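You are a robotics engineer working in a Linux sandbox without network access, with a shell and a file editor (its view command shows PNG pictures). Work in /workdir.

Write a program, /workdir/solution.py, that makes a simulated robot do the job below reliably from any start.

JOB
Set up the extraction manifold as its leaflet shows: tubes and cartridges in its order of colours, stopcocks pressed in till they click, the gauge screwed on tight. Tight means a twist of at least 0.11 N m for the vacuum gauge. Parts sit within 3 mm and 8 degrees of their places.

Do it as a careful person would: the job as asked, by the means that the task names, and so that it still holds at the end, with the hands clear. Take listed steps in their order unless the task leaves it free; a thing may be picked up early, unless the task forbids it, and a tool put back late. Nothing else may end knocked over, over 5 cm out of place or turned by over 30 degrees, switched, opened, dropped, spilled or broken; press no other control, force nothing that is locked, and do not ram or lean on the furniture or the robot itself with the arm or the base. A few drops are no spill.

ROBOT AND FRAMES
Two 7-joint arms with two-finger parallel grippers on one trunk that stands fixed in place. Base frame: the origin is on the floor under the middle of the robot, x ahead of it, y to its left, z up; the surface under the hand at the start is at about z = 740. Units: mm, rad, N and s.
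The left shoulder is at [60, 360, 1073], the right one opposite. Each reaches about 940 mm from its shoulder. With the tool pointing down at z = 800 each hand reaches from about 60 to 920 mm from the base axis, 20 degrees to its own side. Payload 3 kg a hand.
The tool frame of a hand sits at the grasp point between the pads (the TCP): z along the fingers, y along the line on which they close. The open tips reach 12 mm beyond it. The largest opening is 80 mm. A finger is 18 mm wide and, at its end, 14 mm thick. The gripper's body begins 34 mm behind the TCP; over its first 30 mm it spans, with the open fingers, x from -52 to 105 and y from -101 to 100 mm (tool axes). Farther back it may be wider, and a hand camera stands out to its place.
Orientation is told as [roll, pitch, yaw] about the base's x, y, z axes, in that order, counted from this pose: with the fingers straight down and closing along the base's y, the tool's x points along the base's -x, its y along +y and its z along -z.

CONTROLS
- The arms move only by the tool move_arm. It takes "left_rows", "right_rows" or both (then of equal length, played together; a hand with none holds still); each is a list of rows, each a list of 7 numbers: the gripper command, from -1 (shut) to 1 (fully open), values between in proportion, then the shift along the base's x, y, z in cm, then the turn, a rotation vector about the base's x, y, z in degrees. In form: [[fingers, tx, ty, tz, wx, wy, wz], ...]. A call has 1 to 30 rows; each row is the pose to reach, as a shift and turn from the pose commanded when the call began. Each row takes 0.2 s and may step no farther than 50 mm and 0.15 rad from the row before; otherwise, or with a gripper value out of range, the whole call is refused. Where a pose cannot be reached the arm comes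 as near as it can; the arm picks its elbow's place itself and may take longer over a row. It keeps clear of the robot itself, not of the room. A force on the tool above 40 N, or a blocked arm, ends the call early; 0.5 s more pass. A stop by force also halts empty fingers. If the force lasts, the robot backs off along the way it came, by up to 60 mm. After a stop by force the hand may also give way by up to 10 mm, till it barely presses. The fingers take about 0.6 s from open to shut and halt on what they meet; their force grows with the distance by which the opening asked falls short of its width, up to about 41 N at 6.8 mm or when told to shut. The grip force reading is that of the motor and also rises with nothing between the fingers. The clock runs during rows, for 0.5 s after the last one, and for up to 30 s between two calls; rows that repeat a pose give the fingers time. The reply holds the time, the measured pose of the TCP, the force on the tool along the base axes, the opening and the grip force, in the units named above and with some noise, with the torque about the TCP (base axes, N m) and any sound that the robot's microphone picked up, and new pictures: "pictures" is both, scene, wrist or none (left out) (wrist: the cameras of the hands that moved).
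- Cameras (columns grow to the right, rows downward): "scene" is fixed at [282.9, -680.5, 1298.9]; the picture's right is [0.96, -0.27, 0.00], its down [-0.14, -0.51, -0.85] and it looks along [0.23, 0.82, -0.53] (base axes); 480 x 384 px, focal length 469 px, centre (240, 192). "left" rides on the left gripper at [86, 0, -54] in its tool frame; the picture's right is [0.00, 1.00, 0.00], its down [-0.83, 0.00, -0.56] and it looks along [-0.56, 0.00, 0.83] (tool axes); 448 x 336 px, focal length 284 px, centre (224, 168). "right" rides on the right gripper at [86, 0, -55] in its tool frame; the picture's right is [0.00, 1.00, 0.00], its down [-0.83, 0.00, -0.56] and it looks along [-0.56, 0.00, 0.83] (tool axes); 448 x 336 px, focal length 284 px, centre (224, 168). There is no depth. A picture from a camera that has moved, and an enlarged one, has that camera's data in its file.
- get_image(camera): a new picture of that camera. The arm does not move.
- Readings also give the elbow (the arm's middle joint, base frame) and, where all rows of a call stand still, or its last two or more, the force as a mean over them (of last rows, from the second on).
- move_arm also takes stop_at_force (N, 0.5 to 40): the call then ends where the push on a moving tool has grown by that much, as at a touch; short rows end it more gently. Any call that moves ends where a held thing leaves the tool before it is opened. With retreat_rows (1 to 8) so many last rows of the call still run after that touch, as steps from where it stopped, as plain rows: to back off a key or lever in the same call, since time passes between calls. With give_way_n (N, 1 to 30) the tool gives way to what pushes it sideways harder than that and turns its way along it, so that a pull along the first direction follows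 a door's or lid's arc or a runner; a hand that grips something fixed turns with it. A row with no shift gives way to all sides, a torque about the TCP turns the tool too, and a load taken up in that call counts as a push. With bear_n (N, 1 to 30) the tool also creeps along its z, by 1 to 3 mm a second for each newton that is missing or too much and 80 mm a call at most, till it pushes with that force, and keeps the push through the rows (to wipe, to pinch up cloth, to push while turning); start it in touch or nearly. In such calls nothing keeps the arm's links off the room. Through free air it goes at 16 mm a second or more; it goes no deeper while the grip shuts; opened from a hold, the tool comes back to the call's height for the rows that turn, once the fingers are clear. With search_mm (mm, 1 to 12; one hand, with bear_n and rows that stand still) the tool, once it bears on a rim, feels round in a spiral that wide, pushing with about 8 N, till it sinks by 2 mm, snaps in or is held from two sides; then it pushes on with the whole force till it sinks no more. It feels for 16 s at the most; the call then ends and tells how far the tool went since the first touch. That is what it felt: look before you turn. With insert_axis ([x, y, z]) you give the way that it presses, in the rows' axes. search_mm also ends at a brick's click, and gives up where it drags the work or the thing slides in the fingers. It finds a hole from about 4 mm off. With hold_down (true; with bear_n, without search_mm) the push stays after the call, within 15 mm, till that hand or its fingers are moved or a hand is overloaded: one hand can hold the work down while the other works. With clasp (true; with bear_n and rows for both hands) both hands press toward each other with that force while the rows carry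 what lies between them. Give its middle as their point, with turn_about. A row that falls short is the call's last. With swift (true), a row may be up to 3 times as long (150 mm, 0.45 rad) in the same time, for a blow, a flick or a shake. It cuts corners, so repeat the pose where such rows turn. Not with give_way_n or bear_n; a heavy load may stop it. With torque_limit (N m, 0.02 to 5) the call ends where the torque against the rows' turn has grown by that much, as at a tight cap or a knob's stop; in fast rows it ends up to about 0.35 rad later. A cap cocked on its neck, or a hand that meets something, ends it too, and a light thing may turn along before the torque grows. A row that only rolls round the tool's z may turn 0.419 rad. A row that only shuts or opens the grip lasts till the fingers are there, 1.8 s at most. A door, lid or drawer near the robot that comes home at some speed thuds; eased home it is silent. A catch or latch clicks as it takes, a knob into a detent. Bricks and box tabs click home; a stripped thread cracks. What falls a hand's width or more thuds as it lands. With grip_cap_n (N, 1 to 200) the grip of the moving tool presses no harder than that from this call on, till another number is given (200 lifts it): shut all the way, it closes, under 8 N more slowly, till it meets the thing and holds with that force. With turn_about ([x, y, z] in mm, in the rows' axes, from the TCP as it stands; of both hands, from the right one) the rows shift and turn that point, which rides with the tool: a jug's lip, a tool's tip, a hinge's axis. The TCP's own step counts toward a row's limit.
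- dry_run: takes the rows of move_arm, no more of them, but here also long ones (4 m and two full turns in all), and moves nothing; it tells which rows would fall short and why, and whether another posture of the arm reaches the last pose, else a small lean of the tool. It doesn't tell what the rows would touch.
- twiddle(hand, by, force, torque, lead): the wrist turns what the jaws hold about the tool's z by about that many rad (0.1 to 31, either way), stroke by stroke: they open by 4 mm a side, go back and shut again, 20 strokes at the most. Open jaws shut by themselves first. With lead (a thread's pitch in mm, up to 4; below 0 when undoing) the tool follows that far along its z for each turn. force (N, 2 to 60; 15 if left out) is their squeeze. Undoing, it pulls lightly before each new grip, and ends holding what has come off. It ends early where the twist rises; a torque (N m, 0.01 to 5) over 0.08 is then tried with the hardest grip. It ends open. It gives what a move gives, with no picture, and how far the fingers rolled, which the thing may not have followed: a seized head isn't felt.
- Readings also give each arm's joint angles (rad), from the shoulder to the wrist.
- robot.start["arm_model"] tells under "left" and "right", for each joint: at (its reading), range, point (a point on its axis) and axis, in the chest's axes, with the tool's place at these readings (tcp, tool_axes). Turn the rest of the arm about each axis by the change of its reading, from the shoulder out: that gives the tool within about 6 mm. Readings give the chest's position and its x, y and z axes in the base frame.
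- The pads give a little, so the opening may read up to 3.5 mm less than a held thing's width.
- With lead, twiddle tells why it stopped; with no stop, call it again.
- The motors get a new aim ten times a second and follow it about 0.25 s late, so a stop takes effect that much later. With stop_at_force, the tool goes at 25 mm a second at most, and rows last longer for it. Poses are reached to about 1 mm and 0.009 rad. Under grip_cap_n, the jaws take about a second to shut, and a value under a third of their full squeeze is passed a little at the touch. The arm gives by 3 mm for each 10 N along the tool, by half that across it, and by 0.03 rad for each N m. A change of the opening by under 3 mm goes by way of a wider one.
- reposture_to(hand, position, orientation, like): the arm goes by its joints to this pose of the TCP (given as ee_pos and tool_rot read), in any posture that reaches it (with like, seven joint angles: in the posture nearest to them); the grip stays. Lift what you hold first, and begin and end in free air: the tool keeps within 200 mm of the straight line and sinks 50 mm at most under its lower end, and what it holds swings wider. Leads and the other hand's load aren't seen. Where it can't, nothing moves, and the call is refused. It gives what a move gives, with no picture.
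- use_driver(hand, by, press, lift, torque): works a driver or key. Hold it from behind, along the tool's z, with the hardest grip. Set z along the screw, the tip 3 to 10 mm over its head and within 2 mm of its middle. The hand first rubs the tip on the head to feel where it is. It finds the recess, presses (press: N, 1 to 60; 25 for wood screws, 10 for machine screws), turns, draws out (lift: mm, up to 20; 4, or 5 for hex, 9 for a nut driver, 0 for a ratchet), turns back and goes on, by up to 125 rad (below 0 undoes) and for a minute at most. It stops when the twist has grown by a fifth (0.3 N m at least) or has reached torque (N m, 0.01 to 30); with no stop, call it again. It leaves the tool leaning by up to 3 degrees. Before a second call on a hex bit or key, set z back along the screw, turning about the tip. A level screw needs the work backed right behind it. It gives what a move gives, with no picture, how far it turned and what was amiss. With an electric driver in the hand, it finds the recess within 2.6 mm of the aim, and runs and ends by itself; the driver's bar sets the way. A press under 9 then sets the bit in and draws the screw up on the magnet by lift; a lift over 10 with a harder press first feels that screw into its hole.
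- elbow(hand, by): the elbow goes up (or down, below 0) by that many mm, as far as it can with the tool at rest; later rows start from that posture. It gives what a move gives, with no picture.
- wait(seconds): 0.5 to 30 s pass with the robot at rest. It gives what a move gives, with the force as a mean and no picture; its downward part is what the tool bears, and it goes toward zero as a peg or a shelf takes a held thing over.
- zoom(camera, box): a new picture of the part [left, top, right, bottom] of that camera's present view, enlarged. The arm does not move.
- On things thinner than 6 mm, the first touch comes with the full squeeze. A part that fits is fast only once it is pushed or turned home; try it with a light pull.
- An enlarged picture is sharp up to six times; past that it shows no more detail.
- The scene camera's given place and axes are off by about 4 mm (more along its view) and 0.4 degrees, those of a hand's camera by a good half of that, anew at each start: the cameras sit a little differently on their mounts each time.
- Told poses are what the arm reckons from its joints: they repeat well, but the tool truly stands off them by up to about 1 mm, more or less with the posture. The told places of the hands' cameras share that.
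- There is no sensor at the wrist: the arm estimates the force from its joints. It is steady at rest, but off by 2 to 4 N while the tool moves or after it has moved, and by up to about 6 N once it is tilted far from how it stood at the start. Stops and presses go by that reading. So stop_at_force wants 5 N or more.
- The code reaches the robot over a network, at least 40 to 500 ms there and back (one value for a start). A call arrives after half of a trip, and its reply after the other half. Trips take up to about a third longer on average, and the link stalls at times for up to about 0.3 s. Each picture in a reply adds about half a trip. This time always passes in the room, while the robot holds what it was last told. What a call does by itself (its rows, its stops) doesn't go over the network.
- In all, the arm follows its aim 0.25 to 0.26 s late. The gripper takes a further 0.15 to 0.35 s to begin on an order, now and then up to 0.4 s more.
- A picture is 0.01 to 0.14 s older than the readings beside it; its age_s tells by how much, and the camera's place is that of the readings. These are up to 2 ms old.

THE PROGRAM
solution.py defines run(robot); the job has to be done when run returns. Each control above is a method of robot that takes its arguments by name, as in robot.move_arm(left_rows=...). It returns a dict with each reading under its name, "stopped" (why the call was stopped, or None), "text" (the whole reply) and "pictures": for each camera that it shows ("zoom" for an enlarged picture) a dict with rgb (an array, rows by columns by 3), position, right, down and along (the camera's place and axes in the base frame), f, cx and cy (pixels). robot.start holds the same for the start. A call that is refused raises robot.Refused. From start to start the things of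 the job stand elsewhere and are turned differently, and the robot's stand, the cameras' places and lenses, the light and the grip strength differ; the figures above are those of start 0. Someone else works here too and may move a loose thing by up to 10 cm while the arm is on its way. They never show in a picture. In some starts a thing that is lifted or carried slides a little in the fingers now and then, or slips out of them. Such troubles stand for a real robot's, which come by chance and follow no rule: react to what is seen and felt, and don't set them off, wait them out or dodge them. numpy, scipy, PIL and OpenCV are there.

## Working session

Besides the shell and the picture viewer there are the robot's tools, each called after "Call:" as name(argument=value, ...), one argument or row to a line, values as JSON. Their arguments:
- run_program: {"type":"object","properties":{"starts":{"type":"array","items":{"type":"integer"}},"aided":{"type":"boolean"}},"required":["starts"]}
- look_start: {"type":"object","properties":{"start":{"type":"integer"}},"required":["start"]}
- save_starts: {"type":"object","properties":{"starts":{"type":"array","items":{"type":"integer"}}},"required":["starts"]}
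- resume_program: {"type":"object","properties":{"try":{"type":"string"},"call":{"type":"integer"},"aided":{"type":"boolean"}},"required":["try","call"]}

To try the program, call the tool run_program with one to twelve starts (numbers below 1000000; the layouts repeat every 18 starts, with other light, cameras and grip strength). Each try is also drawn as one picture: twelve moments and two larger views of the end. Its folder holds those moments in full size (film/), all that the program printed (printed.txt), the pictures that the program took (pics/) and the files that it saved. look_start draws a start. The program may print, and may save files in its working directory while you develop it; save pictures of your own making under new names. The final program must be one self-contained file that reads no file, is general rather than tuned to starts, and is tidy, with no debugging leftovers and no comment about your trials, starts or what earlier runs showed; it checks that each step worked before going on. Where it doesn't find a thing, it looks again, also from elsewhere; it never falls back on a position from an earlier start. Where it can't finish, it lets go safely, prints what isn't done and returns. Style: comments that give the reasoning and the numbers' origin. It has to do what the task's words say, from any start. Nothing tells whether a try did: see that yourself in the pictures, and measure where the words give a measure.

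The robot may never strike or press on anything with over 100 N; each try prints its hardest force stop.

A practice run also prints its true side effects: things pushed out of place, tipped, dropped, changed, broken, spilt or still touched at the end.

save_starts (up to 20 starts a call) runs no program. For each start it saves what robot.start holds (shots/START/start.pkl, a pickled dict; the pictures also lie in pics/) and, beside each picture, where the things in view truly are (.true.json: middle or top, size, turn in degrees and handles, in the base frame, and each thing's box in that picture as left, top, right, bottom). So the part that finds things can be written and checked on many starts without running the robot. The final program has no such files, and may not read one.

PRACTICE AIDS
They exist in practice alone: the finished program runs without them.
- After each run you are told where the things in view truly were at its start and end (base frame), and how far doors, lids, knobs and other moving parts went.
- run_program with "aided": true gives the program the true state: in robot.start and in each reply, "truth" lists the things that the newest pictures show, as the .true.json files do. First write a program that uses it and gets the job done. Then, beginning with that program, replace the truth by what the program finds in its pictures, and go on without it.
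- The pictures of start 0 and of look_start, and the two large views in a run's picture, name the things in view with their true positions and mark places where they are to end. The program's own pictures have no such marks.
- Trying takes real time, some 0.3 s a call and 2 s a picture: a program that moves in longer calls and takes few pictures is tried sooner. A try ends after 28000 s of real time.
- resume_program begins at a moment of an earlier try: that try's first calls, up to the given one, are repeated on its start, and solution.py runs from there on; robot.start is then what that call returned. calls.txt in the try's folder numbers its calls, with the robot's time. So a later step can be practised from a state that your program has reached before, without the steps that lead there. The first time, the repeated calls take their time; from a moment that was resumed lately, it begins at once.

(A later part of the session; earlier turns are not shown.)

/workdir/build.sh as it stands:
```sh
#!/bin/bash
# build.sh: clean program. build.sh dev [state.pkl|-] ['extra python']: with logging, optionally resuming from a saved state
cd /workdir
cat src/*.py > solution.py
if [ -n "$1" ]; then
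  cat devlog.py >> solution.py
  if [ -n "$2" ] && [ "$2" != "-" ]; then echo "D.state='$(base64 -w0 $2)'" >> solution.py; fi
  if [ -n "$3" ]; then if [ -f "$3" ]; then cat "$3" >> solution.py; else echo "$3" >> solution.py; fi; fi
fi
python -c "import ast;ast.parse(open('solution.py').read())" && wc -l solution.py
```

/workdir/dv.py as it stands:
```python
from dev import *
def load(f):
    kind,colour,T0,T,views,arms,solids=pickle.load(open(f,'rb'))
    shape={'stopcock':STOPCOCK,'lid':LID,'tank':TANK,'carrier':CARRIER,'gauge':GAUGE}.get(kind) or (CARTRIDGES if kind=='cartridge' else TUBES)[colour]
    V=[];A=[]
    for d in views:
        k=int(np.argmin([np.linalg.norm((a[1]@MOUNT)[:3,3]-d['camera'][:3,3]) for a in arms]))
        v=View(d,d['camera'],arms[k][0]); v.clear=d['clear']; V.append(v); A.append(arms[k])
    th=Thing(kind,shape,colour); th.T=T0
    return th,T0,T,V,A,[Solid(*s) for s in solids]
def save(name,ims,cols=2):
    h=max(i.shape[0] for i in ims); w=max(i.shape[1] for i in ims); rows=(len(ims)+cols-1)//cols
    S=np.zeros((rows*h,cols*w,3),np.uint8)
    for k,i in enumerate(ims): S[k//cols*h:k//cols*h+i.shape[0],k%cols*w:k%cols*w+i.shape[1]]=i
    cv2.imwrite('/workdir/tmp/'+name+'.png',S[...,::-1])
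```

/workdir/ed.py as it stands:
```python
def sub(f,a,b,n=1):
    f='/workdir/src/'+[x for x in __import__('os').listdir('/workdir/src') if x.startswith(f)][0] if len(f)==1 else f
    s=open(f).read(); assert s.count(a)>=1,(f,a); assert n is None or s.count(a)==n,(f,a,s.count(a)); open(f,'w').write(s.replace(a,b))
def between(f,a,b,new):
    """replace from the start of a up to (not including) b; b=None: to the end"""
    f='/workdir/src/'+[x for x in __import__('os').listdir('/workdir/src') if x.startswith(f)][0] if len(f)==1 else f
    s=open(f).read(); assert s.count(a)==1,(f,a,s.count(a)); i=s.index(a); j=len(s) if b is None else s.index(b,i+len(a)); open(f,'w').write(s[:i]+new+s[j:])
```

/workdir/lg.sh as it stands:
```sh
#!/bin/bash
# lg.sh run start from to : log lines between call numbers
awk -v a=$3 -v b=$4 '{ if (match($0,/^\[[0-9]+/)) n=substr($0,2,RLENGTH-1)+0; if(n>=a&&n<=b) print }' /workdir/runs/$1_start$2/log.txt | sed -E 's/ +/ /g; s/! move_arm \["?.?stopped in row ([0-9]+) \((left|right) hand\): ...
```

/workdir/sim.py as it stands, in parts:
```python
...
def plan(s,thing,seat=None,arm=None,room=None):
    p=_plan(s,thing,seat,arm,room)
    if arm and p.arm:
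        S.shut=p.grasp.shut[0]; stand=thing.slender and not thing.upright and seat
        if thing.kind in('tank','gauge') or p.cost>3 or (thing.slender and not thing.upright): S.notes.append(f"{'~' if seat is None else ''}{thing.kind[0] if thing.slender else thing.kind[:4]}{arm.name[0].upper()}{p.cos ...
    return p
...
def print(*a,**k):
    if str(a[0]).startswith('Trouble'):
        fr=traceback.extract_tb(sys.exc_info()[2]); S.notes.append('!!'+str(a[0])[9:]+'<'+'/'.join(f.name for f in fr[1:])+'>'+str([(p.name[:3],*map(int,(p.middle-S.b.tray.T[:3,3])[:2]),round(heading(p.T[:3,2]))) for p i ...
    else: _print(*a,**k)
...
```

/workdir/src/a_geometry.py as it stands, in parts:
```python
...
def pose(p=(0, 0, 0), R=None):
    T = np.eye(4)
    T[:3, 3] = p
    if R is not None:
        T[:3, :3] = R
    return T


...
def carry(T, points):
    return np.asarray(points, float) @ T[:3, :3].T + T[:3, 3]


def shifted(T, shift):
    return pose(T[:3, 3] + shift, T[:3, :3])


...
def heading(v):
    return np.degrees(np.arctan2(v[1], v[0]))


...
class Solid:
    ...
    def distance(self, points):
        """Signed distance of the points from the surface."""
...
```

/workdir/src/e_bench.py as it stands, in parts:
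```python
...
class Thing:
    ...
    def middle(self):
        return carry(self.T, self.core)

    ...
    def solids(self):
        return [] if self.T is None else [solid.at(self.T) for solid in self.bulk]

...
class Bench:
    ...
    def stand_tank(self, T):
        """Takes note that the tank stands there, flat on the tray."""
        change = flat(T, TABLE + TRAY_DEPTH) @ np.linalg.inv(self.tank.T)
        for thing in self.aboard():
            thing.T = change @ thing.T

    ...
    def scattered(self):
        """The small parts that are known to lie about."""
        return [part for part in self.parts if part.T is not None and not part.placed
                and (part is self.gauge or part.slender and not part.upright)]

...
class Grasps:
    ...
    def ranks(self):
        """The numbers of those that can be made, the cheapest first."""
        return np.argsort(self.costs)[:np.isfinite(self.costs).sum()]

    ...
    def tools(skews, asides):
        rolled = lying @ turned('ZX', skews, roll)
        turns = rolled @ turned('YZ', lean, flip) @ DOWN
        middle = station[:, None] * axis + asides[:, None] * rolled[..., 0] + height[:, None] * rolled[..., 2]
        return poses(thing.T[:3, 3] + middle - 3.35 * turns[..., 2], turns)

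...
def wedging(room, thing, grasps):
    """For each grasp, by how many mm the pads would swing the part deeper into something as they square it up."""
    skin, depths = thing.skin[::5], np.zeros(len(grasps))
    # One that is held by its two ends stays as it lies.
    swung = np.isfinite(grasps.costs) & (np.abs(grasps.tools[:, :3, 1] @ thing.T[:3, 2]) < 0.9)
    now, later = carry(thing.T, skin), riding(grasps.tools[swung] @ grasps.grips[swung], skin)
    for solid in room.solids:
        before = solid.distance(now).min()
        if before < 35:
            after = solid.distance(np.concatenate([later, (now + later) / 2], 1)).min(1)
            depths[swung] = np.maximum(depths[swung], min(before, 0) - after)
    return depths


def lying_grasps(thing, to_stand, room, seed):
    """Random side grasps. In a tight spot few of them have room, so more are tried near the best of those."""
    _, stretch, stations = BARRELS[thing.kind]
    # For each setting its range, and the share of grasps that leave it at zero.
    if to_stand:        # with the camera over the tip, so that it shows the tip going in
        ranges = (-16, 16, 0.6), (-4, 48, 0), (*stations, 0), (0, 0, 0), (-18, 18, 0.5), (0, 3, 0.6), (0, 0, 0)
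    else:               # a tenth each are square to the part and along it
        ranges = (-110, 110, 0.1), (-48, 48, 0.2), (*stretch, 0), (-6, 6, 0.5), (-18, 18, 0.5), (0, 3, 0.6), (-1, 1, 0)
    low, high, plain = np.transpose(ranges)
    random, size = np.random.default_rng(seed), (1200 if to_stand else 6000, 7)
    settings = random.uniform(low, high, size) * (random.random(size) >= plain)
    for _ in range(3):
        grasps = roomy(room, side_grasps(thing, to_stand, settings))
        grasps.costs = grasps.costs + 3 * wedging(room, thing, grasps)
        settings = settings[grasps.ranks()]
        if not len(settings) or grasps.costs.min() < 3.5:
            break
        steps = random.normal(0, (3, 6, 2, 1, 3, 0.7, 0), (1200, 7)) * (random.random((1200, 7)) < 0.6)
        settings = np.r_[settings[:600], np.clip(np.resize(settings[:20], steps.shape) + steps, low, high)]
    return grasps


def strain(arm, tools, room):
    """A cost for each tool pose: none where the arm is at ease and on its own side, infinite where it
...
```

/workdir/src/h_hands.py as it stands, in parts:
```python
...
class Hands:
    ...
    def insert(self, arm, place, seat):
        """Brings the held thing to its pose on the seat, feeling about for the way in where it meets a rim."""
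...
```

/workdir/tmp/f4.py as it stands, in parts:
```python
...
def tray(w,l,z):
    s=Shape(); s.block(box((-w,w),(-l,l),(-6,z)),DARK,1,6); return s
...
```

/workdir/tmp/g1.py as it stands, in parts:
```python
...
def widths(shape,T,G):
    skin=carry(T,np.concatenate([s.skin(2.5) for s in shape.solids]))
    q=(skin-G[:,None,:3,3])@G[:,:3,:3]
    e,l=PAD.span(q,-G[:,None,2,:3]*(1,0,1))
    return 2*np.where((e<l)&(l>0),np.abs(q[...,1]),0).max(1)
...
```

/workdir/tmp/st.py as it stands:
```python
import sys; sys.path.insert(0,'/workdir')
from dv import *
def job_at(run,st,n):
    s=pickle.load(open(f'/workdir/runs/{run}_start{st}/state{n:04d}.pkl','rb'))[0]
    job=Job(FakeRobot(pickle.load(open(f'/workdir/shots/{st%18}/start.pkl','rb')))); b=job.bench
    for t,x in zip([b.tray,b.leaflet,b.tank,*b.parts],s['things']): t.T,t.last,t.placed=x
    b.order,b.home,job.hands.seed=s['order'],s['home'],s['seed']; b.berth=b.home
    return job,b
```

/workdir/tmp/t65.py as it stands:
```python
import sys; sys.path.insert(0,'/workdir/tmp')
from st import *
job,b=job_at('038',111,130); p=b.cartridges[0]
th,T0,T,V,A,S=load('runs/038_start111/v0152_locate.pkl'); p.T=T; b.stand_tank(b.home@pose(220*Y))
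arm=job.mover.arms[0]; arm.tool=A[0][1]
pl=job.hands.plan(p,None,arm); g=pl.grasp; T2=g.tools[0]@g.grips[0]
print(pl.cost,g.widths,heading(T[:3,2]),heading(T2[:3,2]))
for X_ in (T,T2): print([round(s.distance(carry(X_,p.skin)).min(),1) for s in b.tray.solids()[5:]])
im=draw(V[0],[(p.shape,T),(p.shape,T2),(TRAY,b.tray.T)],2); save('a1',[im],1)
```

```bash
cd /workdir; cat >> tmp/t65.py <<'EOF'
room=b.room([p]); G=lying_grasps(p,False,room,0); W=wedging(room,p,G)
sk=np.degrees(np.arcsin(np.abs(G.tools[:,:3,1]@p.T[:3,2])))
for k in G.ranks()[:25]:
    print(round(G.costs[k],1),round(W[k],1),round(sk[k]),G.widths[k].round(),[strain(a,G.tools[[k]],room).round(1) for a in job.mover.arms])
print([(o.name,o.middle.round()) for o in b.scattered()], p.middle)
EOF
python3 tmp/t65.py; ./lg.sh 038 111 130 165 170
```

```text
11.119688626756616 [38.88] -111.3130270051586 -148.49469582978347
[np.float64(15.7), np.float64(10.5), np.float64(106.5)]
[np.float64(-1.9), np.float64(-1.0), np.float64(95.0)]
4.7 0.0 35 37.0 [array([1.3]), array([2.5])]
4.7 0.0 33 36.0 [array([1.1]), array([2.5])]
5.2 0.2 33 35.0 [array([1.4]), array([2.])]
5.3 0.0 33 35.0 [array([1.4]), array([2.1])]
5.5 0.3 36 39.0 [array([1.2]), array([2.6])]
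5.6 0.0 38 39.0 [array([1.3]), array([2.5])]
5.6 0.0 31 35.0 [array([1.4]), array([2.3])]
5.7 0.0 31 35.0 [array([1.4]), array([2.])]
5.8 0.0 31 35.0 [array([1.4]), array([2.])]
5.8 0.0 31 35.0 [array([1.4]), array([2.])]
5.8 0.0 31 35.0 [array([1.4]), array([2.])]
5.8 0.0 33 35.0 [array([1.5]), array([2.7])]
5.9 0.0 31 35.0 [array([1.4]), array([2.])]
5.9 0.0 31 35.0 [array([1.5]), array([2.])]
6.0 0.5 33 35.0 [array([1.2]), array([2.1])]
6.0 0.0 33 37.0 [array([1.7]), array([2.6])]
6.1 0.2 37 39.0 [array([1.2]), array([2.7])]
6.1 0.2 37 39.0 [array([1.3]), array([2.7])]
6.1 0.1 37 39.0 [array([1.1]), array([2.7])]
6.1 0.0 33 37.0 [array([1.5]), array([2.1])]
6.1 0.2 37 39.0 [array([1.4]), array([2.8])]
6.1 0.0 32 35.0 [array([1.5]), array([2.])]
6.1 0.2 37 39.0 [array([1.2]), array([2.7])]
6.2 0.0 37 37.0 [array([1.7]), array([2.2])]
6.2 0.2 37 39.0 [array([2.4]), array([3.1])]
[('stopcock', array([277., -24., 745.])), ('stopcock', array([ 633., -291.,  746.])), ('stopcock', array([ 410., -277.,  753.])), ('stopcock', array([ 414., -328.,  747.])), ('red cartridge', array([ 511., -145.,  754.])), ('yellow cartridge', array([ 342., -328.,  749.])), ('green cartridge', array([ 240., -309.,  749.])), ('blue cartridge', array([ 623., -345.,  749.])), ('gauge', array([357.,  28., 746.]))] [ 511.16 -144.54  754.47]
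[131 304s] measure lid [0.98] moved [0.3 -0.4 -0.] [-0. -0. 0.] at [500. 57. 893.] tilt 0
[131 304s] STEP press_stopcock 29.0 state130 cpu 58 pics 40
[131 304s] DRAG to [-0. 220.]
[139 358s] dragged right p[500.4 159.4 814.8] z[-0. 0.63 -0.78] F[2.0, 3.0, 0.5] gap 11.8 gf 43.8
[144 371s] ELBOW right planned/before/after z [1315. 1290. 1310.] [1.2 0.5 -0.4 1.7 0.5 1. -0.1] tool off 0.2
[145 371s] measure tank [0.52] moved [3. -0.4 0.] [0. 0. -1.] at [503. 247. 812.] tilt 0
[147 376s] SHIFT red cartridge
[147 376s] PICK red cartridge
[149 389s] ELBOW right planned/before/after z [1363. 1294. 1359.] [-0.3 -0.7 -0.3 2.6 -0.2 1.3 -0.4] tool off 0.5
[152 399s] locate red cartridge [0.78, 0.39] True p [510. -147. 755.] at [515. -134. 754.] tilt 89
[152 399s] grasp red cartridge left cost 5.1 toolz [0.15 0.07 -0.99] w 50 axis [-0.99 -0. -0.17] at [32.1 0. 13.8]
[157 412s] holds left p[509.8 -135. 802.1] z[0.14 0.08 -0.99] F[-1.9, 3.7, -17.9] gap 15.8 gf 44.3
[158 424s] ! move_arm ['heard: thud']
[160 430s] lower red cartridge off [-0.3 -0.2 0.3] left p[431.6 514.1 760.1] z[-0.14 -0.08 -0.99] F[1.3, 1.6, 1.1] gap 13.8 gf 44.3
[165 438s] locate red cartridge [0.74, 0.35] True p [437. 516. 751.] at [428. 512. 748.] tilt 87
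[165 438s] DRAG to [0. 0.]
```

View /workdir/tmp/a1.png

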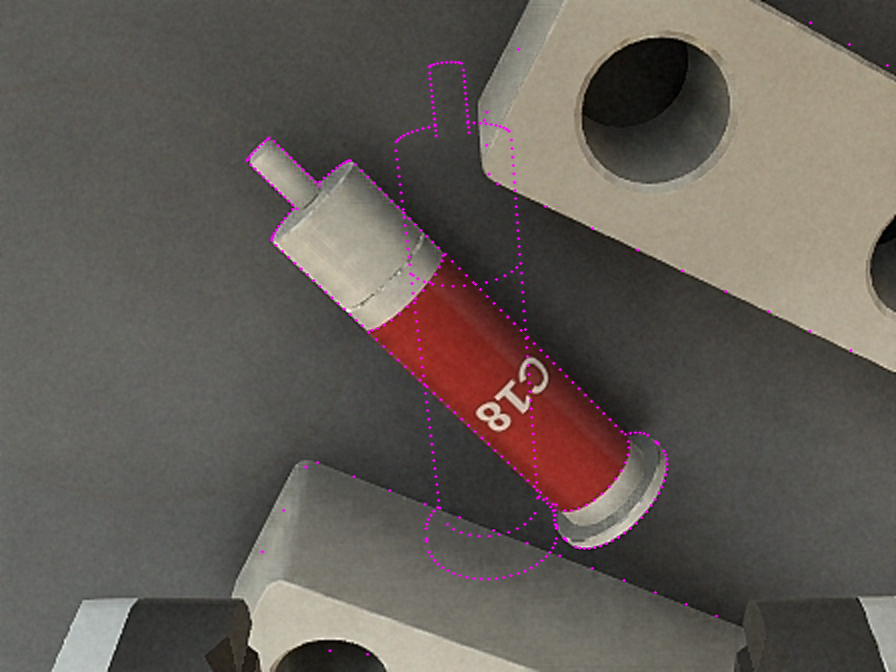

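```bash
cd /workdir; cat > tmp/t72.py <<'EOF'
import sys,time; sys.path.insert(0,'/workdir/tmp')
from st import *
job,b=job_at('038',111,130); p=b.cartridges[0]
th,T0,T,V,A,S=load('runs/038_start111/v0152_locate.pkl'); p.T=T; b.stand_tank(b.home@pose(220*Y))
t=time.time(); pl=job.hands.plan(p); print(time.time()-t)
for k in range(2):
    g=pl.grasp; T2=g.tools[0]@g.grips[0]
    print(pl.arm.name,pl.cost,g.widths,heading(T[:3,2]),heading(T2[:3,2]),[round(s.distance(carry(T2,p.skin)).min(),1) for s in b.tray.solids()[5:]])
    pl.arm.tool=shifted(g.tools[0],60*Z); pl=job.hands.plan(p,None,pl.arm)
EOF
python3 tmp/t72.py; nproc; (timeout 400 python3 sim.py 3 > tmp/s3.txt 2>&1 & timeout 400 python3 sim.py 7 > tmp/s7.txt 2>&1; wait); tail -5 tmp/s3.txt tmp/s7.txt
```

```text
4.042722463607788
left 5.765767598478714 [36.33] -111.3130270051586 -144.76886989686747 [np.float64(-0.6), np.float64(0.8), np.float64(96.8)]
left 5.765767598478714 [36.33] -111.3130270051586 -144.76886989686747 [np.float64(-0.6), np.float64(0.8), np.float64(96.8)]
2
tail: option used in invalid context -- 5
```

```bash
cd /workdir; tail -n 4 tmp/s3.txt; tail -n 4 tmp/s7.txt; cat > tmp/e3.py <<'EOF'
import sys; sys.path.insert(0,'/workdir')
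from ed import *
sub('e','''    """For each grasp, by how many mm the pads would swing the part deeper into something as they square it up."""
    skin, depths = thing.skin[::5]''','''    """For each grasp, how far the pads would swing the part into a 2 mm margin round other things as they shut."""
    skin, depths = thing.skin[::3]''')
sub('e','min(before, 0) - after','min(before, 2) - after')
sub('e',"grasps.costs + 3 * wedging","grasps.costs + 2 * wedging")
EOF
python3 tmp/e3.py; ./build.sh dev; python3 tmp/t72.py
```

```text
Trouble: 'NoneType' object has no attribute 'eye'.
Trouble: 'NoneType' object has no attribute 'eye'.
3 [500.  58.] ok cpu 246 t 895 carrL7 lidL3 DRAG[  0. 220.] ~cL6 DRAG[0. 0.] sR7 sR9 ~sR6 sL3 ~sR7 sR2 ~cR4 cR3 ~cR7 cR2 cL2 cR2 gaugR5
7 [600. 158.] ok cpu 219 t 807 sR8 ~sR3 sR2 ~sL5 sL3 ~sR5 sR3 cL2 cR6 ~cR2 cL3 cR6 gaugL4
2467 solution.py
3.2214133739471436
right 7.09983871585891 [18.84] -111.3130270051586 -112.10529564603563 [np.float64(15.3), np.float64(10.2), np.float64(106.2)]
right 7.09983871585891 [18.84] -111.3130270051586 -112.10529564603563 [np.float64(15.3), np.float64(10.2), np.float64(106.2)]
```

```bash
cd /workdir; cp -r src src_039
./build.sh dev; python3 -m pyflakes solution.py 2>/dev/null | head; awk 'length>120' src/*.py | head
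```

```text
2467 solution.py
```

Call:
run_program(
  starts=[129,112,114,115,118,121,123,126,128,101,104,106],
)

```text
start 129: the program ran to its end; ended at 1924 s after 675 calls; force stops 0; side effects: none; picture: runs/039_start129/film.png
truly, at the start (base frame, mm): tube carrier middle [345.0, 243.0, 802.0], turned 83.0 degrees; manifold lid middle [510.0, 297.0, 767.0], turned 165.0 degrees; collection tube middle [560.0, -224.0, 796.0], turned -90.0 degrees; extraction cartridge middle [515.0, -135.0, 755.0], turned -22.0 degrees; collection tube middle [560.0, -140.0, 796.0], turned -90.0 degrees; extraction cartridge middle [353.0, -329.0, 749.0], turned 83.0 degrees; collection tube middle [560.0, -266.0, 796.0], turned -90.0 degrees; extraction cartridge middle [247.0, -316.0, 747.0], turned -140.0 degrees; collection tube middle [560.0, -182.0, 796.0], turned -90.0 degrees; extraction cartridge middle [624.0, -356.0, 749.0], turned -176.0 degrees; stopcock middle [281.0, -29.0, 746.0], turned 155.0 degrees; stopcock middle [628.0, -286.0, 746.0], turned 6.0 degrees; stopcock middle [410.0, -322.0, 746.0], turned -3.0 degrees; stopcock middle [407.0, -271.0, 752.0], turned -15.0 degrees; vacuum gauge middle [356.0, 29.0, 762.0], turned 38.0 degrees; extraction manifold leaflet middle [742.0, 17.0, 873.0], turned -87.0 degrees
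truly, at the end (base frame, mm): tube carrier middle [498.0, 59.0, 813.0], turned 89.0 degrees; manifold lid middle [499.0, 57.0, 893.0], turned -90.0 degrees; collection tube middle [500.0, 129.0, 811.0], turned -90.0 degrees; extraction cartridge middle [499.0, 126.0, 944.0], turned -82.0 degrees; collection tube middle [499.0, 88.0, 811.0], turned -90.0 degrees; extraction cartridge middle [499.0, 86.0, 944.0], turned 70.0 degrees; collection tube middle [497.0, 30.0, 811.0], turned -88.0 degrees; extraction cartridge middle [498.0, 28.0, 944.0], turned -110.0 degrees; collection tube middle [497.0, -10.0, 811.0], turned -89.0 degrees; extraction cartridge middle [498.0, -12.0, 944.0], turned -136.0 degrees; stopcock middle [493.0, -12.0, 899.0], turned -91.0 degrees; stopcock middle [494.0, 126.0, 899.0], turned -90.0 degrees; stopcock middle [493.0, 28.0, 899.0], turned -90.0 degrees; stopcock middle [494.0, 86.0, 899.0], turned -90.0 degrees; vacuum gauge middle [498.0, -85.0, 834.0], turned -51.0 degrees; manifold tank middle [499.0, 29.0, 812.0], turned -90.0 degrees
Trouble: the stopcock is not where it should be.
Trouble: no hand has room to take the stopcock.
Trouble: no hand has room to take the stopcock.
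Trouble: no hand has room to take the stopcock.
Trouble: no hand has room to take the stopcock.
Trouble: no hand has room to take the stopcock.
Trouble: the stopcock is not where it should be.
The manifold is set up.
robot 1924s cpu 477s calls 675 pics 137

start 112: the program ran to its end; ended at 1594 s after 566 calls; force stops 0; side effects: none; picture: runs/039_start112/film.png
truly, at the start (base frame, mm): tube carrier middle [497.0, 355.0, 802.0], turned -86.0 degrees; manifold lid middle [685.0, 388.0, 767.0], turned -90.0 degrees; collection tube middle [710.0, -124.0, 796.0], turned -90.0 degrees; extraction cartridge middle [674.0, -100.0, 755.0], turned 176.0 degrees; collection tube middle [710.0, -40.0, 796.0], turned -90.0 degrees; extraction cartridge middle [740.0, 20.0, 756.0], turned 79.0 degrees; collection tube middle [710.0, -166.0, 796.0], turned -90.0 degrees; extraction cartridge middle [659.0, -172.0, 757.0], turned -178.0 degrees; collection tube middle [710.0, -82.0, 796.0], turned -90.0 degrees; extraction cartridge middle [500.0, 181.0, 755.0], turned -162.0 degrees; stopcock middle [430.0, -180.0, 746.0], turned 145.0 degrees; stopcock middle [656.0, -227.0, 746.0], turned -67.0 degrees; stopcock middle [561.0, 35.0, 752.0], turned -157.0 degrees; stopcock middle [582.0, -119.0, 752.0], turned -24.0 degrees; vacuum gauge middle [471.0, 53.0, 762.0], turned -158.0 degrees; manifold tank middle [650.0, 129.0, 812.0], turned -90.0 degrees
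truly, at the end (base frame, mm): tube carrier middle [651.0, 157.0, 813.0], turned 90.0 degrees; manifold lid middle [651.0, 158.0, 893.0], turned -90.0 degrees; collection tube middle [651.0, 225.0, 811.0], turned -90.0 degrees; extraction cartridge middle [652.0, 227.0, 944.0], turned 113.0 degrees; extraction cartridge middle [652.0, 187.0, 944.0], turned -157.0 degrees; extraction cartridge middle [651.0, 129.0, 944.0], turned -155.0 degrees; extraction cartridge middle [651.0, 89.0, 944.0], turned -149.0 degrees; stopcock middle [646.0, 187.0, 899.0], turned -91.0 degrees; stopcock middle [646.0, 89.0, 899.0], turned -90.0 degrees; stopcock middle [646.0, 227.0, 899.0], turned -90.0 degrees; vacuum gauge middle [650.0, 15.0, 834.0], turned -157.0 degrees; manifold tank middle [650.0, 129.0, 812.0], turned -90.0 degrees; manifold kit tray middle [605.0, 150.0, 758.0], turned -90.0 degrees
The manifold is set up.
robot 1594s cpu 359s calls 566 pics 118

start 114: the program ran to its end; ended at 1670 s after 574 calls; force stops 0; side effects: none; picture: runs/039_start114/film.png
truly, at the start (base frame, mm): tube carrier middle [510.0, 338.0, 802.0], turned -90.0 degrees; manifold lid middle [635.0, 338.0, 767.0], turned -90.0 degrees; collection tube middle [660.0, -174.0, 796.0], turned -90.0 degrees; extraction cartridge middle [454.0, -51.0, 755.0], turned 1.0 degrees; collection tube middle [660.0, -90.0, 796.0], turned -90.0 degrees; extraction cartridge middle [509.0, -157.0, 755.0], turned 21.0 degrees; collection tube middle [660.0, -216.0, 796.0], turned -90.0 degrees; extraction cartridge middle [477.0, 204.0, 755.0], turned -143.0 degrees; collection tube middle [660.0, -132.0, 796.0], turned -90.0 degrees; extraction cartridge middle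 [450.0, 111.0, 755.0], turned 29.0 degrees; stopcock middle [557.0, -268.0, 746.0], turned 81.0 degrees; stopcock middle [606.0, -102.0, 752.0], turned 9.0 degrees; stopcock middle [681.0, 57.0, 752.0], turned 91.0 degrees; stopcock middle [695.0, -196.0, 752.0], turned 172.0 degrees; vacuum gauge middle [440.0, 260.0, 762.0], turned -9.0 degrees; manifold tank middle [600.0, 79.0, 812.0], turned -90.0 degrees
truly, at the end (base frame, mm): tube carrier middle [601.0, 107.0, 813.0], turned -90.0 degrees; manifold lid middle [599.0, 107.0, 893.0], turned -90.0 degrees; collection tube middle [602.0, 176.0, 811.0], turned -91.0 degrees; extraction cartridge middle [599.0, 175.0, 944.0], turned -43.0 degrees; collection tube middle [602.0, 136.0, 811.0], turned -90.0 degrees; extraction cartridge middle [599.0, 135.0, 944.0], turned -27.0 degrees; collection tube middle [601.0, 78.0, 811.0], turned -87.0 degrees; extraction cartridge middle [600.0, 78.0, 944.0], turned -120.0 degrees; collection tube middle [601.0, 37.0, 811.0], turned -89.0 degrees; extraction cartridge middle [599.0, 38.0, 944.0], turned -171.0 degrees; stopcock middle [594.0, 38.0, 899.0], turned -90.0 degrees; stopcock middle [594.0, 136.0, 899.0], turned -90.0 degrees; stopcock middle [594.0, 78.0, 899.0], turned -89.0 degrees; stopcock middle [594.0, 176.0, 899.0], turned -90.0 degrees; vacuum gauge middle [601.0, -36.0, 834.0], turned 68.0 degrees; manifold tank middle [600.0, 78.0, 812.0], turned -90.0 degrees
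The manifold is set up.
robot 1670s cpu 378s calls 574 pics 112

start 115: the program ran to its end; ended at 1627 s after 529 calls; force stops 0; side effects: none; picture: runs/039_start115/film.png
truly, at the start (base frame, mm): tube carrier middle [510.0, 388.0, 802.0], turned -90.0 degrees; manifold lid middle [635.0, 388.0, 767.0], turned -90.0 degrees; collection tube middle [660.0, -124.0, 796.0], turned -90.0 degrees; extraction cartridge middle [736.0, -187.0, 755.0], turned 64.0 degrees; collection tube middle [660.0, -40.0, 796.0], turned -90.0 degrees; extraction cartridge middle [452.0, 34.0, 755.0], turned 26.0 degrees; collection tube middle [660.0, -166.0, 796.0], turned -90.0 degrees; extraction cartridge middle [542.0, -188.0, 757.0], turned -97.0 degrees; collection tube middle [660.0, -82.0, 796.0], turned -90.0 degrees; extraction cartridge middle [518.0, -20.0, 755.0], turned -12.0 degrees; stopcock middle [701.0, -140.0, 753.0], turned 2.0 degrees; stopcock middle [404.0, 15.0, 754.0], turned -116.0 degrees; stopcock middle [411.0, -127.0, 752.0], turned -172.0 degrees; stopcock middle [760.0, -145.0, 746.0], turned -126.0 degrees; vacuum gauge middle [426.0, 347.0, 762.0], turned 51.0 degrees; manifold tank middle [600.0, 129.0, 812.0], turned -90.0 degrees
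truly, at the end (base frame, mm): tube carrier middle [601.0, 157.0, 813.0], turned -90.0 degrees; manifold lid middle [601.0, 157.0, 893.0], turned -90.0 degrees; collection tube middle [601.0, 226.0, 811.0], turned -90.0 degrees; extraction cartridge middle [602.0, 226.0, 944.0], turned 41.0 degrees; extraction cartridge middle [602.0, 186.0, 944.0], turned -58.0 degrees; extraction cartridge middle [601.0, 128.0, 944.0], turned -51.0 degrees; extraction cartridge middle [601.0, 88.0, 944.0], turned -174.0 degrees; stopcock middle [596.0, 88.0, 899.0], turned -91.0 degrees; stopcock middle [596.0, 128.0, 899.0], turned -89.0 degrees; stopcock middle [596.0, 226.0, 899.0], turned -89.0 degrees; stopcock middle [596.0, 186.0, 899.0], turned -90.0 degrees; vacuum gauge middle [600.0, 15.0, 834.0], turned 6.0 degrees; manifold tank middle [600.0, 129.0, 812.0], turned -90.0 degrees; manifold kit tray middle [555.0, 150.0, 758.0], turned -90.0 degrees
Trouble: the fingers missed the gauge.
The manifold is set up.
robot 1626s cpu 307s calls 529 pics 105

start 118: the program ran to its end; ended at 1616 s after 616 calls; force stops 0; side effects: none; picture: runs/039_start118/film.png
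truly, at the start (base frame, mm): tube carrier middle [560.0, 338.0, 802.0], turned -90.0 degrees; manifold lid middle [685.0, 338.0, 767.0], turned -90.0 degrees; collection tube middle [710.0, -174.0, 796.0], turned -90.0 degrees; extraction cartridge middle [460.0, -237.0, 757.0], turned -178.0 degrees; collection tube middle [710.0, -90.0, 796.0], turned -90.0 degrees; extraction cartridge middle [735.0, 98.0, 757.0], turned -107.0 degrees; collection tube middle [710.0, -216.0, 796.0], turned -90.0 degrees; extraction cartridge middle [725.0, -304.0, 749.0], turned 123.0 degrees; collection tube middle [710.0, -132.0, 796.0], turned -90.0 degrees; extraction cartridge middle [424.0, -94.0, 753.0], turned 97.0 degrees; stopcock middle [461.0, -49.0, 753.0], turned 175.0 degrees; stopcock middle [572.0, 193.0, 752.0], turned 100.0 degrees; stopcock middle [468.0, -5.0, 752.0], turned -23.0 degrees; stopcock middle [726.0, -264.0, 746.0], turned -26.0 degrees; vacuum gauge middle [432.0, 52.0, 756.0], turned 165.0 degrees; manifold tank middle [650.0, 79.0, 812.0], turned -90.0 degrees
truly, at the end (base frame, mm): tube carrier middle [649.0, 109.0, 813.0], turned 90.0 degrees; manifold lid middle [649.0, 108.0, 893.0], turned -90.0 degrees; collection tube middle [649.0, 179.0, 811.0], turned -85.0 degrees; extraction cartridge middle [649.0, 178.0, 944.0], turned 106.0 degrees; collection tube middle [649.0, 139.0, 811.0], turned -92.0 degrees; extraction cartridge middle [649.0, 138.0, 944.0], turned -103.0 degrees; collection tube middle [649.0, 80.0, 811.0], turned -100.0 degrees; extraction cartridge middle [649.0, 79.0, 944.0], turned -166.0 degrees; collection tube middle [649.0, 40.0, 811.0], turned -94.0 degrees; extraction cartridge middle [648.0,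 39.0, 944.0], turned 157.0 degrees; stopcock middle [644.0, 79.0, 899.0], turned -90.0 degrees; stopcock middle [643.0, 39.0, 899.0], turned -91.0 degrees; stopcock middle [644.0, 137.0, 899.0], turned -91.0 degrees; stopcock middle [644.0, 177.0, 899.0], turned -90.0 degrees; vacuum gauge middle [649.0, -35.0, 834.0], turned 45.0 degrees; manifold tank middle [649.0, 79.0, 812.0], turned -90.0 degrees
Trouble: the yellow cartridge slipped out of the fingers.
The manifold is set up.
robot 1616s cpu 297s calls 616 pics 129

start 121: the program ran to its end; ended at 814 s after 520 calls; force stops 0; side effects: none; picture: runs/039_start121/film.png
truly, at the start (base frame, mm): tube carrier middle [629.0, 349.0, 802.0], turned 81.0 degrees; manifold lid middle [735.0, 338.0, 767.0], turned -90.0 degrees; collection tube middle [760.0, -174.0, 796.0], turned -90.0 degrees; extraction cartridge middle [593.0, -273.0, 753.0], turned -173.0 degrees; collection tube middle [760.0, -90.0, 796.0], turned -90.0 degrees; extraction cartridge middle [513.0, -161.0, 756.0], turned -91.0 degrees; collection tube middle [760.0, -216.0, 796.0], turned -90.0 degrees; extraction cartridge middle [518.0, -39.0, 757.0], turned 115.0 degrees; collection tube middle [760.0, -132.0, 796.0], turned -90.0 degrees; extraction cartridge middle [521.0, 10.0, 756.0], turned -57.0 degrees; stopcock middle [655.0, -283.0, 746.0], turned -148.0 degrees; stopcock middle [795.0, -13.0, 752.0], turned -78.0 degrees; stopcock middle [554.0, 112.0, 752.0], turned 100.0 degrees; stopcock middle [497.0, -104.0, 756.0], turned 111.0 degrees; vacuum gauge middle [516.0, -235.0, 762.0], turned -167.0 degrees; manifold tank middle [700.0, 79.0, 812.0], turned -90.0 degrees
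truly, at the end (base frame, mm): tube carrier middle [700.0, 110.0, 813.0], turned -90.0 degrees; manifold lid middle [735.0, 338.0, 767.0], turned -90.0 degrees; collection tube middle [760.0, -174.0, 796.0], turned -90.0 degrees; extraction cartridge middle [594.0, -273.0, 753.0], turned -171.0 degrees; collection tube middle [760.0, -90.0, 796.0], turned -90.0 degrees; extraction cartridge middle [513.0, -161.0, 756.0], turned -91.0 degrees; collection tube middle [760.0, -216.0, 796.0], turned -90.0 degrees; extraction cartridge middle [520.0, -42.0, 757.0], turned 113.0 degrees; collection tube middle [760.0, -132.0, 796.0], turned -90.0 degrees; extraction cartridge middle [521.0, 10.0, 756.0], turned -57.0 degrees; stopcock middle [655.0, -283.0, 746.0], turned -148.0 degrees; stopcock middle [795.0, -13.0, 752.0], turned -78.0 degrees; stopcock middle [554.0, 112.0, 752.0], turned 100.0 degrees; stopcock middle [497.0, -104.0, 756.0], turned 111.0 degrees; vacuum gauge middle [516.0, -235.0, 762.0], turned -167.0 degrees; manifold tank middle [700.0, 79.0, 812.0], turned -90.0 degrees
Trouble: the carrier does not go in.
Trouble: the carrier does not go in.
Trouble: the carrier does not go in.
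Trouble: the carrier does not go in.
Trouble: the fingers missed the carrier.
Trouble: the carrier does not go in.
Trouble: the carrier is off its place.
Trouble: the carrier is not where it should be.
Stopping: it went wrong 8 times over.
Not done: carrier, red tube, yellow tube, green tube, blue tube, lid, stopcock, stopcock, stopcock, stopcock, red cartridge, yellow cartridge, green cartridge, blue cartridge, gauge, tightening the gauge.
robot 814s cpu 90s calls 520 pics 137

start 123: the program ran to its end; ended at 1414 s after 545 calls; force stops 0; side effects: none; picture: runs/039_start123/film.png
truly, at the start (base frame, mm): tube carrier middle [386.0, 449.0, 802.0], turned -45.0 degrees; manifold lid middle [535.0, 438.0, 767.0], turned -90.0 degrees; collection tube middle [560.0, -74.0, 796.0], turned -90.0 degrees; extraction cartridge middle [624.0, -206.0, 749.0], turned 52.0 degrees; collection tube middle [560.0, 10.0, 796.0], turned -90.0 degrees; extraction cartridge middle [464.0, -236.0, 749.0], turned -158.0 degrees; collection tube middle [560.0, -116.0, 796.0], turned -90.0 degrees; extraction cartridge middle [279.0, 33.0, 755.0], turned -65.0 degrees; collection tube middle [560.0, -32.0, 796.0], turned -90.0 degrees; extraction cartridge middle [348.0, -227.0, 749.0], turned -109.0 degrees; stopcock middle [363.0, 52.0, 752.0], turned 36.0 degrees; stopcock middle [321.0, 190.0, 752.0], turned -91.0 degrees; stopcock middle [572.0, -209.0, 746.0], turned 6.0 degrees; stopcock middle [599.0, -98.0, 752.0], turned -89.0 degrees; vacuum gauge middle [335.0, 316.0, 762.0], turned 13.0 degrees; manifold tank middle [500.0, 179.0, 812.0], turned -90.0 degrees
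truly, at the end (base frame, mm): tube carrier middle [501.0, 208.0, 813.0], turned -90.0 degrees; manifold lid middle [501.0, 207.0, 893.0], turned -90.0 degrees; collection tube middle [501.0, 277.0, 811.0], turned -94.0 degrees; extraction cartridge middle [502.0, 276.0, 944.0], turned -35.0 degrees; extraction cartridge middle [502.0, 236.0, 944.0], turned -142.0 degrees; extraction cartridge middle [501.0, 178.0, 944.0], turned -113.0 degrees; extraction cartridge middle [501.0, 138.0, 944.0], turned -133.0 degrees; stopcock middle [496.0, 178.0, 899.0], turned -90.0 degrees; stopcock middle [496.0, 138.0, 899.0], turned -90.0 degrees; stopcock middle [496.0, 236.0, 899.0], turned -90.0 degrees; stopcock middle [496.0, 276.0, 899.0], turned -90.0 degrees; vacuum gauge middle [500.0, 65.0, 834.0], turned -52.0 degrees; manifold tank middle [500.0, 179.0, 812.0], turned -90.0 degrees; manifold kit tray middle [455.0, 200.0, 758.0], turned -90.0 degrees
Trouble: the gauge slipped out of the fingers.
The manifold is set up.
robot 1414s cpu 296s calls 545 pics 108

start 126: the program ran to its end; ended at 1693 s after 614 calls; force stops 0; side effects: none; picture: runs/039_start126/film.png
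truly, at the start (base frame, mm): tube carrier middle [450.0, 308.0, 802.0], turned 93.0 degrees; manifold lid middle [585.0, 338.0, 767.0], turned -90.0 degrees; collection tube middle [610.0, -174.0, 796.0], turned -90.0 degrees; extraction cartridge middle [646.0, -186.0, 755.0], turned -176.0 degrees; collection tube middle [610.0, -90.0, 796.0], turned -90.0 degrees; extraction cartridge middle [574.0, -184.0, 755.0], turned 5.0 degrees; collection tube middle [610.0, -216.0, 796.0], turned -90.0 degrees; extraction cartridge middle [472.0, -153.0, 755.0], turned -14.0 degrees; collection tube middle [610.0, -132.0, 796.0], turned -90.0 degrees; extraction cartridge middle [626.0, -40.0, 755.0], turned -45.0 degrees; stopcock middle [396.0, 101.0, 752.0], turned 157.0 degrees; stopcock middle [323.0, -182.0, 746.0], turned 12.0 degrees; stopcock middle [340.0, 73.0, 750.0], turned -2.0 degrees; stopcock middle [483.0, -255.0, 753.0], turned 66.0 degrees; vacuum gauge middle [425.0, -8.0, 762.0], turned 60.0 degrees; manifold tank middle [550.0, 79.0, 812.0], turned -90.0 degrees
truly, at the end (base frame, mm): tube carrier middle [549.0, 106.0, 813.0], turned 89.0 degrees; manifold lid middle [550.0, 107.0, 893.0], turned -90.0 degrees; collection tube middle [550.0, 175.0, 811.0], turned -91.0 degrees; extraction cartridge middle [551.0, 176.0, 944.0], turned 114.0 degrees; collection tube middle [549.0, 135.0, 811.0], turned -90.0 degrees; extraction cartridge middle [551.0, 136.0, 944.0], turned -97.0 degrees; collection tube middle [549.0, 77.0, 811.0], turned -94.0 degrees; extraction cartridge middle [550.0, 78.0, 944.0], turned -169.0 degrees; collection tube middle [549.0, 37.0, 811.0], turned -92.0 degrees; extraction cartridge middle [550.0, 38.0,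 944.0], turned -174.0 degrees; stopcock middle [546.0, 136.0, 899.0], turned -90.0 degrees; stopcock middle [546.0, 176.0, 899.0], turned -90.0 degrees; stopcock middle [545.0, 38.0, 899.0], turned -90.0 degrees; stopcock middle [545.0, 78.0, 899.0], turned -90.0 degrees; vacuum gauge middle [549.0, -36.0, 834.0], turned -46.0 degrees; manifold tank middle [550.0, 78.0, 812.0], turned -90.0 degrees
Trouble: there is no clear spot for the stopcock.
The manifold is set up.
robot 1693s cpu 439s calls 614 pics 125

start 128: the program ran to its end; ended at 1766 s after 625 calls; force stops 0; side effects: none; picture: runs/039_start128/film.png
truly, at the start (base frame, mm): tube carrier middle [460.0, 338.0, 802.0], turned -90.0 degrees; manifold lid middle [585.0, 338.0, 767.0], turned -90.0 degrees; collection tube middle [610.0, -174.0, 796.0], turned -90.0 degrees; extraction cartridge middle [479.0, 115.0, 755.0], turned 156.0 degrees; collection tube middle [610.0, -90.0, 796.0], turned -90.0 degrees; extraction cartridge middle [356.0, -123.0, 757.0], turned -152.0 degrees; collection tube middle [610.0, -216.0, 796.0], turned -90.0 degrees; extraction cartridge middle [461.0, 217.0, 755.0], turned 84.0 degrees; collection tube middle [610.0, -132.0, 796.0], turned -90.0 degrees; extraction cartridge middle [626.0, 2.0, 755.0], turned -22.0 degrees; stopcock middle [319.0, 15.0, 746.0], turned 24.0 degrees; stopcock middle [627.0, 73.0, 752.0], turned -125.0 degrees; stopcock middle [443.0, -293.0, 746.0], turned -169.0 degrees; stopcock middle [364.0, -204.0, 752.0], turned -11.0 degrees; vacuum gauge middle [335.0, 186.0, 756.0], turned 13.0 degrees; manifold tank middle [550.0, 79.0, 812.0], turned -90.0 degrees
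truly, at the end (base frame, mm): tube carrier middle [547.0, 111.0, 813.0], turned 90.0 degrees; manifold lid middle [549.0, 111.0, 893.0], turned -90.0 degrees; collection tube middle [547.0, 180.0, 811.0], turned -111.0 degrees; extraction cartridge middle [549.0, 180.0, 944.0], turned -37.0 degrees; collection tube middle [547.0, 140.0, 811.0], turned -91.0 degrees; extraction cartridge middle [549.0, 140.0, 944.0], turned -117.0 degrees; collection tube middle [547.0, 82.0, 811.0], turned -89.0 degrees; extraction cartridge middle [549.0, 82.0, 944.0], turned -95.0 degrees; collection tube middle [547.0, 42.0, 811.0], turned -91.0 degrees; extraction cartridge middle [549.0, 41.0, 944.0], turned -111.0 degrees; stopcock middle [544.0, 180.0, 899.0], turned -89.0 degrees; stopcock middle [544.0, 140.0, 899.0], turned -90.0 degrees; stopcock middle [544.0, 81.0, 899.0], turned -89.0 degrees; stopcock middle [544.0, 41.0, 899.0], turned -89.0 degrees; vacuum gauge middle [548.0, -33.0, 834.0], turned 60.0 degrees; manifold tank middle [548.0, 81.0, 812.0], turned -90.0 degrees
The manifold is set up.
robot 1766s cpu 280s calls 625 pics 123

start 101: the program ran to its end; ended at 1460 s after 532 calls; force stops 0; side effects: none; picture: runs/039_start101/film.png
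truly, at the start (base frame, mm): tube carrier middle [460.0, 338.0, 802.0], turned -90.0 degrees; manifold lid middle [585.0, 338.0, 767.0], turned -90.0 degrees; collection tube middle [610.0, -174.0, 796.0], turned -90.0 degrees; extraction cartridge middle [636.0, -44.0, 756.0], turned 61.0 degrees; collection tube middle [610.0, -90.0, 796.0], turned -90.0 degrees; extraction cartridge middle [729.0, -137.0, 749.0], turned 136.0 degrees; collection tube middle [610.0, -216.0, 796.0], turned -90.0 degrees; extraction cartridge middle [641.0, -270.0, 749.0], turned -79.0 degrees; collection tube middle [610.0, -132.0, 796.0], turned -90.0 degrees; extraction cartridge middle [448.0, -352.0, 749.0], turned 138.0 degrees; stopcock middle [373.0, -94.0, 752.0], turned 135.0 degrees; stopcock middle [335.0, -162.0, 748.0], turned -58.0 degrees; stopcock middle [456.0, 49.0, 752.0], turned -177.0 degrees; stopcock middle [316.0, 44.0, 746.0], turned 41.0 degrees; vacuum gauge middle [391.0, 124.0, 762.0], turned -31.0 degrees; manifold tank middle [550.0, 79.0, 812.0], turned -90.0 degrees
truly, at the end (base frame, mm): tube carrier middle [551.0, 106.0, 813.0], turned -90.0 degrees; manifold lid middle [551.0, 108.0, 893.0], turned -90.0 degrees; collection tube middle [550.0, 176.0, 811.0], turned -87.0 degrees; extraction cartridge middle [552.0, 177.0, 944.0], turned -78.0 degrees; collection tube middle [551.0, 135.0, 811.0], turned -89.0 degrees; extraction cartridge middle [551.0, 137.0, 944.0], turned -110.0 degrees; collection tube middle [551.0, 77.0, 811.0], turned -93.0 degrees; extraction cartridge middle [551.0, 79.0, 944.0], turned -141.0 degrees; collection tube middle [551.0, 37.0, 811.0], turned -107.0 degrees; extraction cartridge middle [551.0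, 39.0, 944.0], turned -147.0 degrees; stopcock middle [546.0, 137.0, 899.0], turned -90.0 degrees; stopcock middle [546.0, 79.0, 899.0], turned -89.0 degrees; stopcock middle [546.0, 177.0, 899.0], turned -90.0 degrees; stopcock middle [546.0, 39.0, 899.0], turned -90.0 degrees; vacuum gauge middle [550.0, -35.0, 834.0], turned -61.0 degrees; manifold tank middle [550.0, 79.0, 812.0], turned -90.0 degrees
Trouble: the right hand has no room to take the yellow cartridge.
The manifold is set up.
robot 1460s cpu 313s calls 532 pics 108

start 104: the program ran to its end; ended at 1569 s after 579 calls; force stops 0; side effects: none; picture: runs/039_start104/film.png
truly, at the start (base frame, mm): tube carrier middle [365.0, 336.0, 802.0], turned -112.0 degrees; manifold lid middle [538.0, 321.0, 767.0], turned 93.0 degrees; collection tube middle [560.0, -174.0, 796.0], turned -90.0 degrees; extraction cartridge middle [303.0, -119.0, 758.0], turned 149.0 degrees; collection tube middle [560.0, -90.0, 796.0], turned -90.0 degrees; extraction cartridge middle [340.0, -311.0, 749.0], turned 62.0 degrees; collection tube middle [560.0, -216.0, 796.0], turned -90.0 degrees; extraction cartridge middle [520.0, -232.0, 757.0], turned -150.0 degrees; collection tube middle [560.0, -132.0, 796.0], turned -90.0 degrees; extraction cartridge middle [392.0, -264.0, 749.0], turned 82.0 degrees; stopcock middle [434.0, 129.0, 752.0], turned 84.0 degrees; stopcock middle [271.0, -37.0, 746.0], turned 65.0 degrees; stopcock middle [574.0, -22.0, 752.0], turned 19.0 degrees; stopcock middle [479.0, -287.0, 746.0], turned -12.0 degrees; vacuum gauge middle [411.0, 28.0, 762.0], turned 59.0 degrees; manifold tank middle [500.0, 79.0, 812.0], turned -90.0 degrees
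truly, at the end (base frame, mm): tube carrier middle [501.0, 111.0, 813.0], turned 90.0 degrees; manifold lid middle [501.0, 110.0, 893.0], turned 90.0 degrees; collection tube middle [501.0, 180.0, 811.0], turned -93.0 degrees; extraction cartridge middle [501.0, 179.0, 944.0], turned -33.0 degrees; extraction cartridge middle [501.0, 139.0, 944.0], turned -132.0 degrees; collection tube middle [501.0, 82.0, 811.0], turned -88.0 degrees; extraction cartridge middle [501.0, 81.0, 944.0], turned -118.0 degrees; collection tube middle [502.0, 42.0, 811.0], turned -94.0 degrees; extraction cartridge middle [501.0, 41.0, 944.0], turned -101.0 degrees; stopcock middle [496.0, 80.0, 899.0], turned -89.0 degrees; stopcock middle [496.0, 41.0, 899.0], turned -90.0 degrees; stopcock middle [496.0, 139.0, 899.0], turned -90.0 degrees; stopcock middle [496.0, 179.0, 899.0], turned -90.0 degrees; vacuum gauge middle [500.0, -34.0, 834.0], turned -180.0 degrees; manifold tank middle [500.0, 80.0, 812.0], turned -90.0 degrees; manifold kit tray middle [455.0, 97.0, 758.0], turned -90.0 degrees
Trouble: the lid slipped out of the fingers.
The manifold is set up.
robot 1569s cpu 305s calls 579 pics 118

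start 106: the program ran to its end; ended at 1629 s after 577 calls; force stops 0; side effects: none; picture: runs/039_start106/film.png
truly, at the start (base frame, mm): tube carrier middle [400.0, 211.0, 802.0], turned 88.0 degrees; manifold lid middle [535.0, 238.0, 767.0], turned -90.0 degrees; collection tube middle [560.0, -274.0, 796.0], turned -90.0 degrees; extraction cartridge middle [545.0, -425.0, 749.0], turned 90.0 degrees; collection tube middle [560.0, -190.0, 796.0], turned -90.0 degrees; extraction cartridge middle [419.0, -251.0, 755.0], turned -158.0 degrees; collection tube middle [560.0, -316.0, 796.0], turned -90.0 degrees; collection tube middle [560.0, -232.0, 796.0], turned -90.0 degrees; extraction cartridge middle [592.0, -117.0, 756.0], turned 58.0 degrees; stopcock middle [382.0, 69.0, 752.0], turned 86.0 degrees; stopcock middle [500.0, -366.0, 747.0], turned 76.0 degrees; stopcock middle [526.0, -197.0, 752.0], turned 132.0 degrees; vacuum gauge middle [332.0, -25.0, 762.0], turned -178.0 degrees; manifold tank middle [500.0, -21.0, 812.0], turned -90.0 degrees; manifold kit tray middle [455.0, 0.0, 758.0], turned -90.0 degrees
truly, at the end (base frame, mm): tube carrier middle [501.0, 7.0, 813.0], turned 90.0 degrees; manifold lid middle [501.0, 9.0, 893.0], turned -89.0 degrees; collection tube middle [501.0, 77.0, 811.0], turned -85.0 degrees; extraction cartridge middle [501.0, 78.0, 944.0], turned -34.0 degrees; collection tube middle [501.0, 37.0, 811.0], turned -90.0 degrees; extraction cartridge middle [501.0, 38.0, 944.0], turned -113.0 degrees; collection tube middle [501.0, -22.0, 811.0], turned -85.0 degrees; extraction cartridge middle [502.0, -20.0, 944.0], turned 167.0 degrees; collection tube middle [502.0, -62.0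, 811.0], turned -86.0 degrees; extraction cartridge middle [502.0, -60.0, 944.0], turned -159.0 degrees; stopcock middle [497.0, -20.0, 899.0], turned -89.0 degrees; stopcock middle [496.0, 78.0, 899.0], turned -88.0 degrees; stopcock middle [496.0, 38.0, 899.0], turned -89.0 degrees; stopcock middle [497.0, -60.0, 899.0], turned -89.0 degrees; vacuum gauge middle [502.0, -135.0, 834.0], turned 47.0 degrees; manifold tank middle [501.0, -21.0, 812.0], turned -89.0 degrees
Trouble: the right hand has no room to take the blue cartridge.
The manifold is set up.
robot 1629s cpu 359s calls 577 pics 112
```

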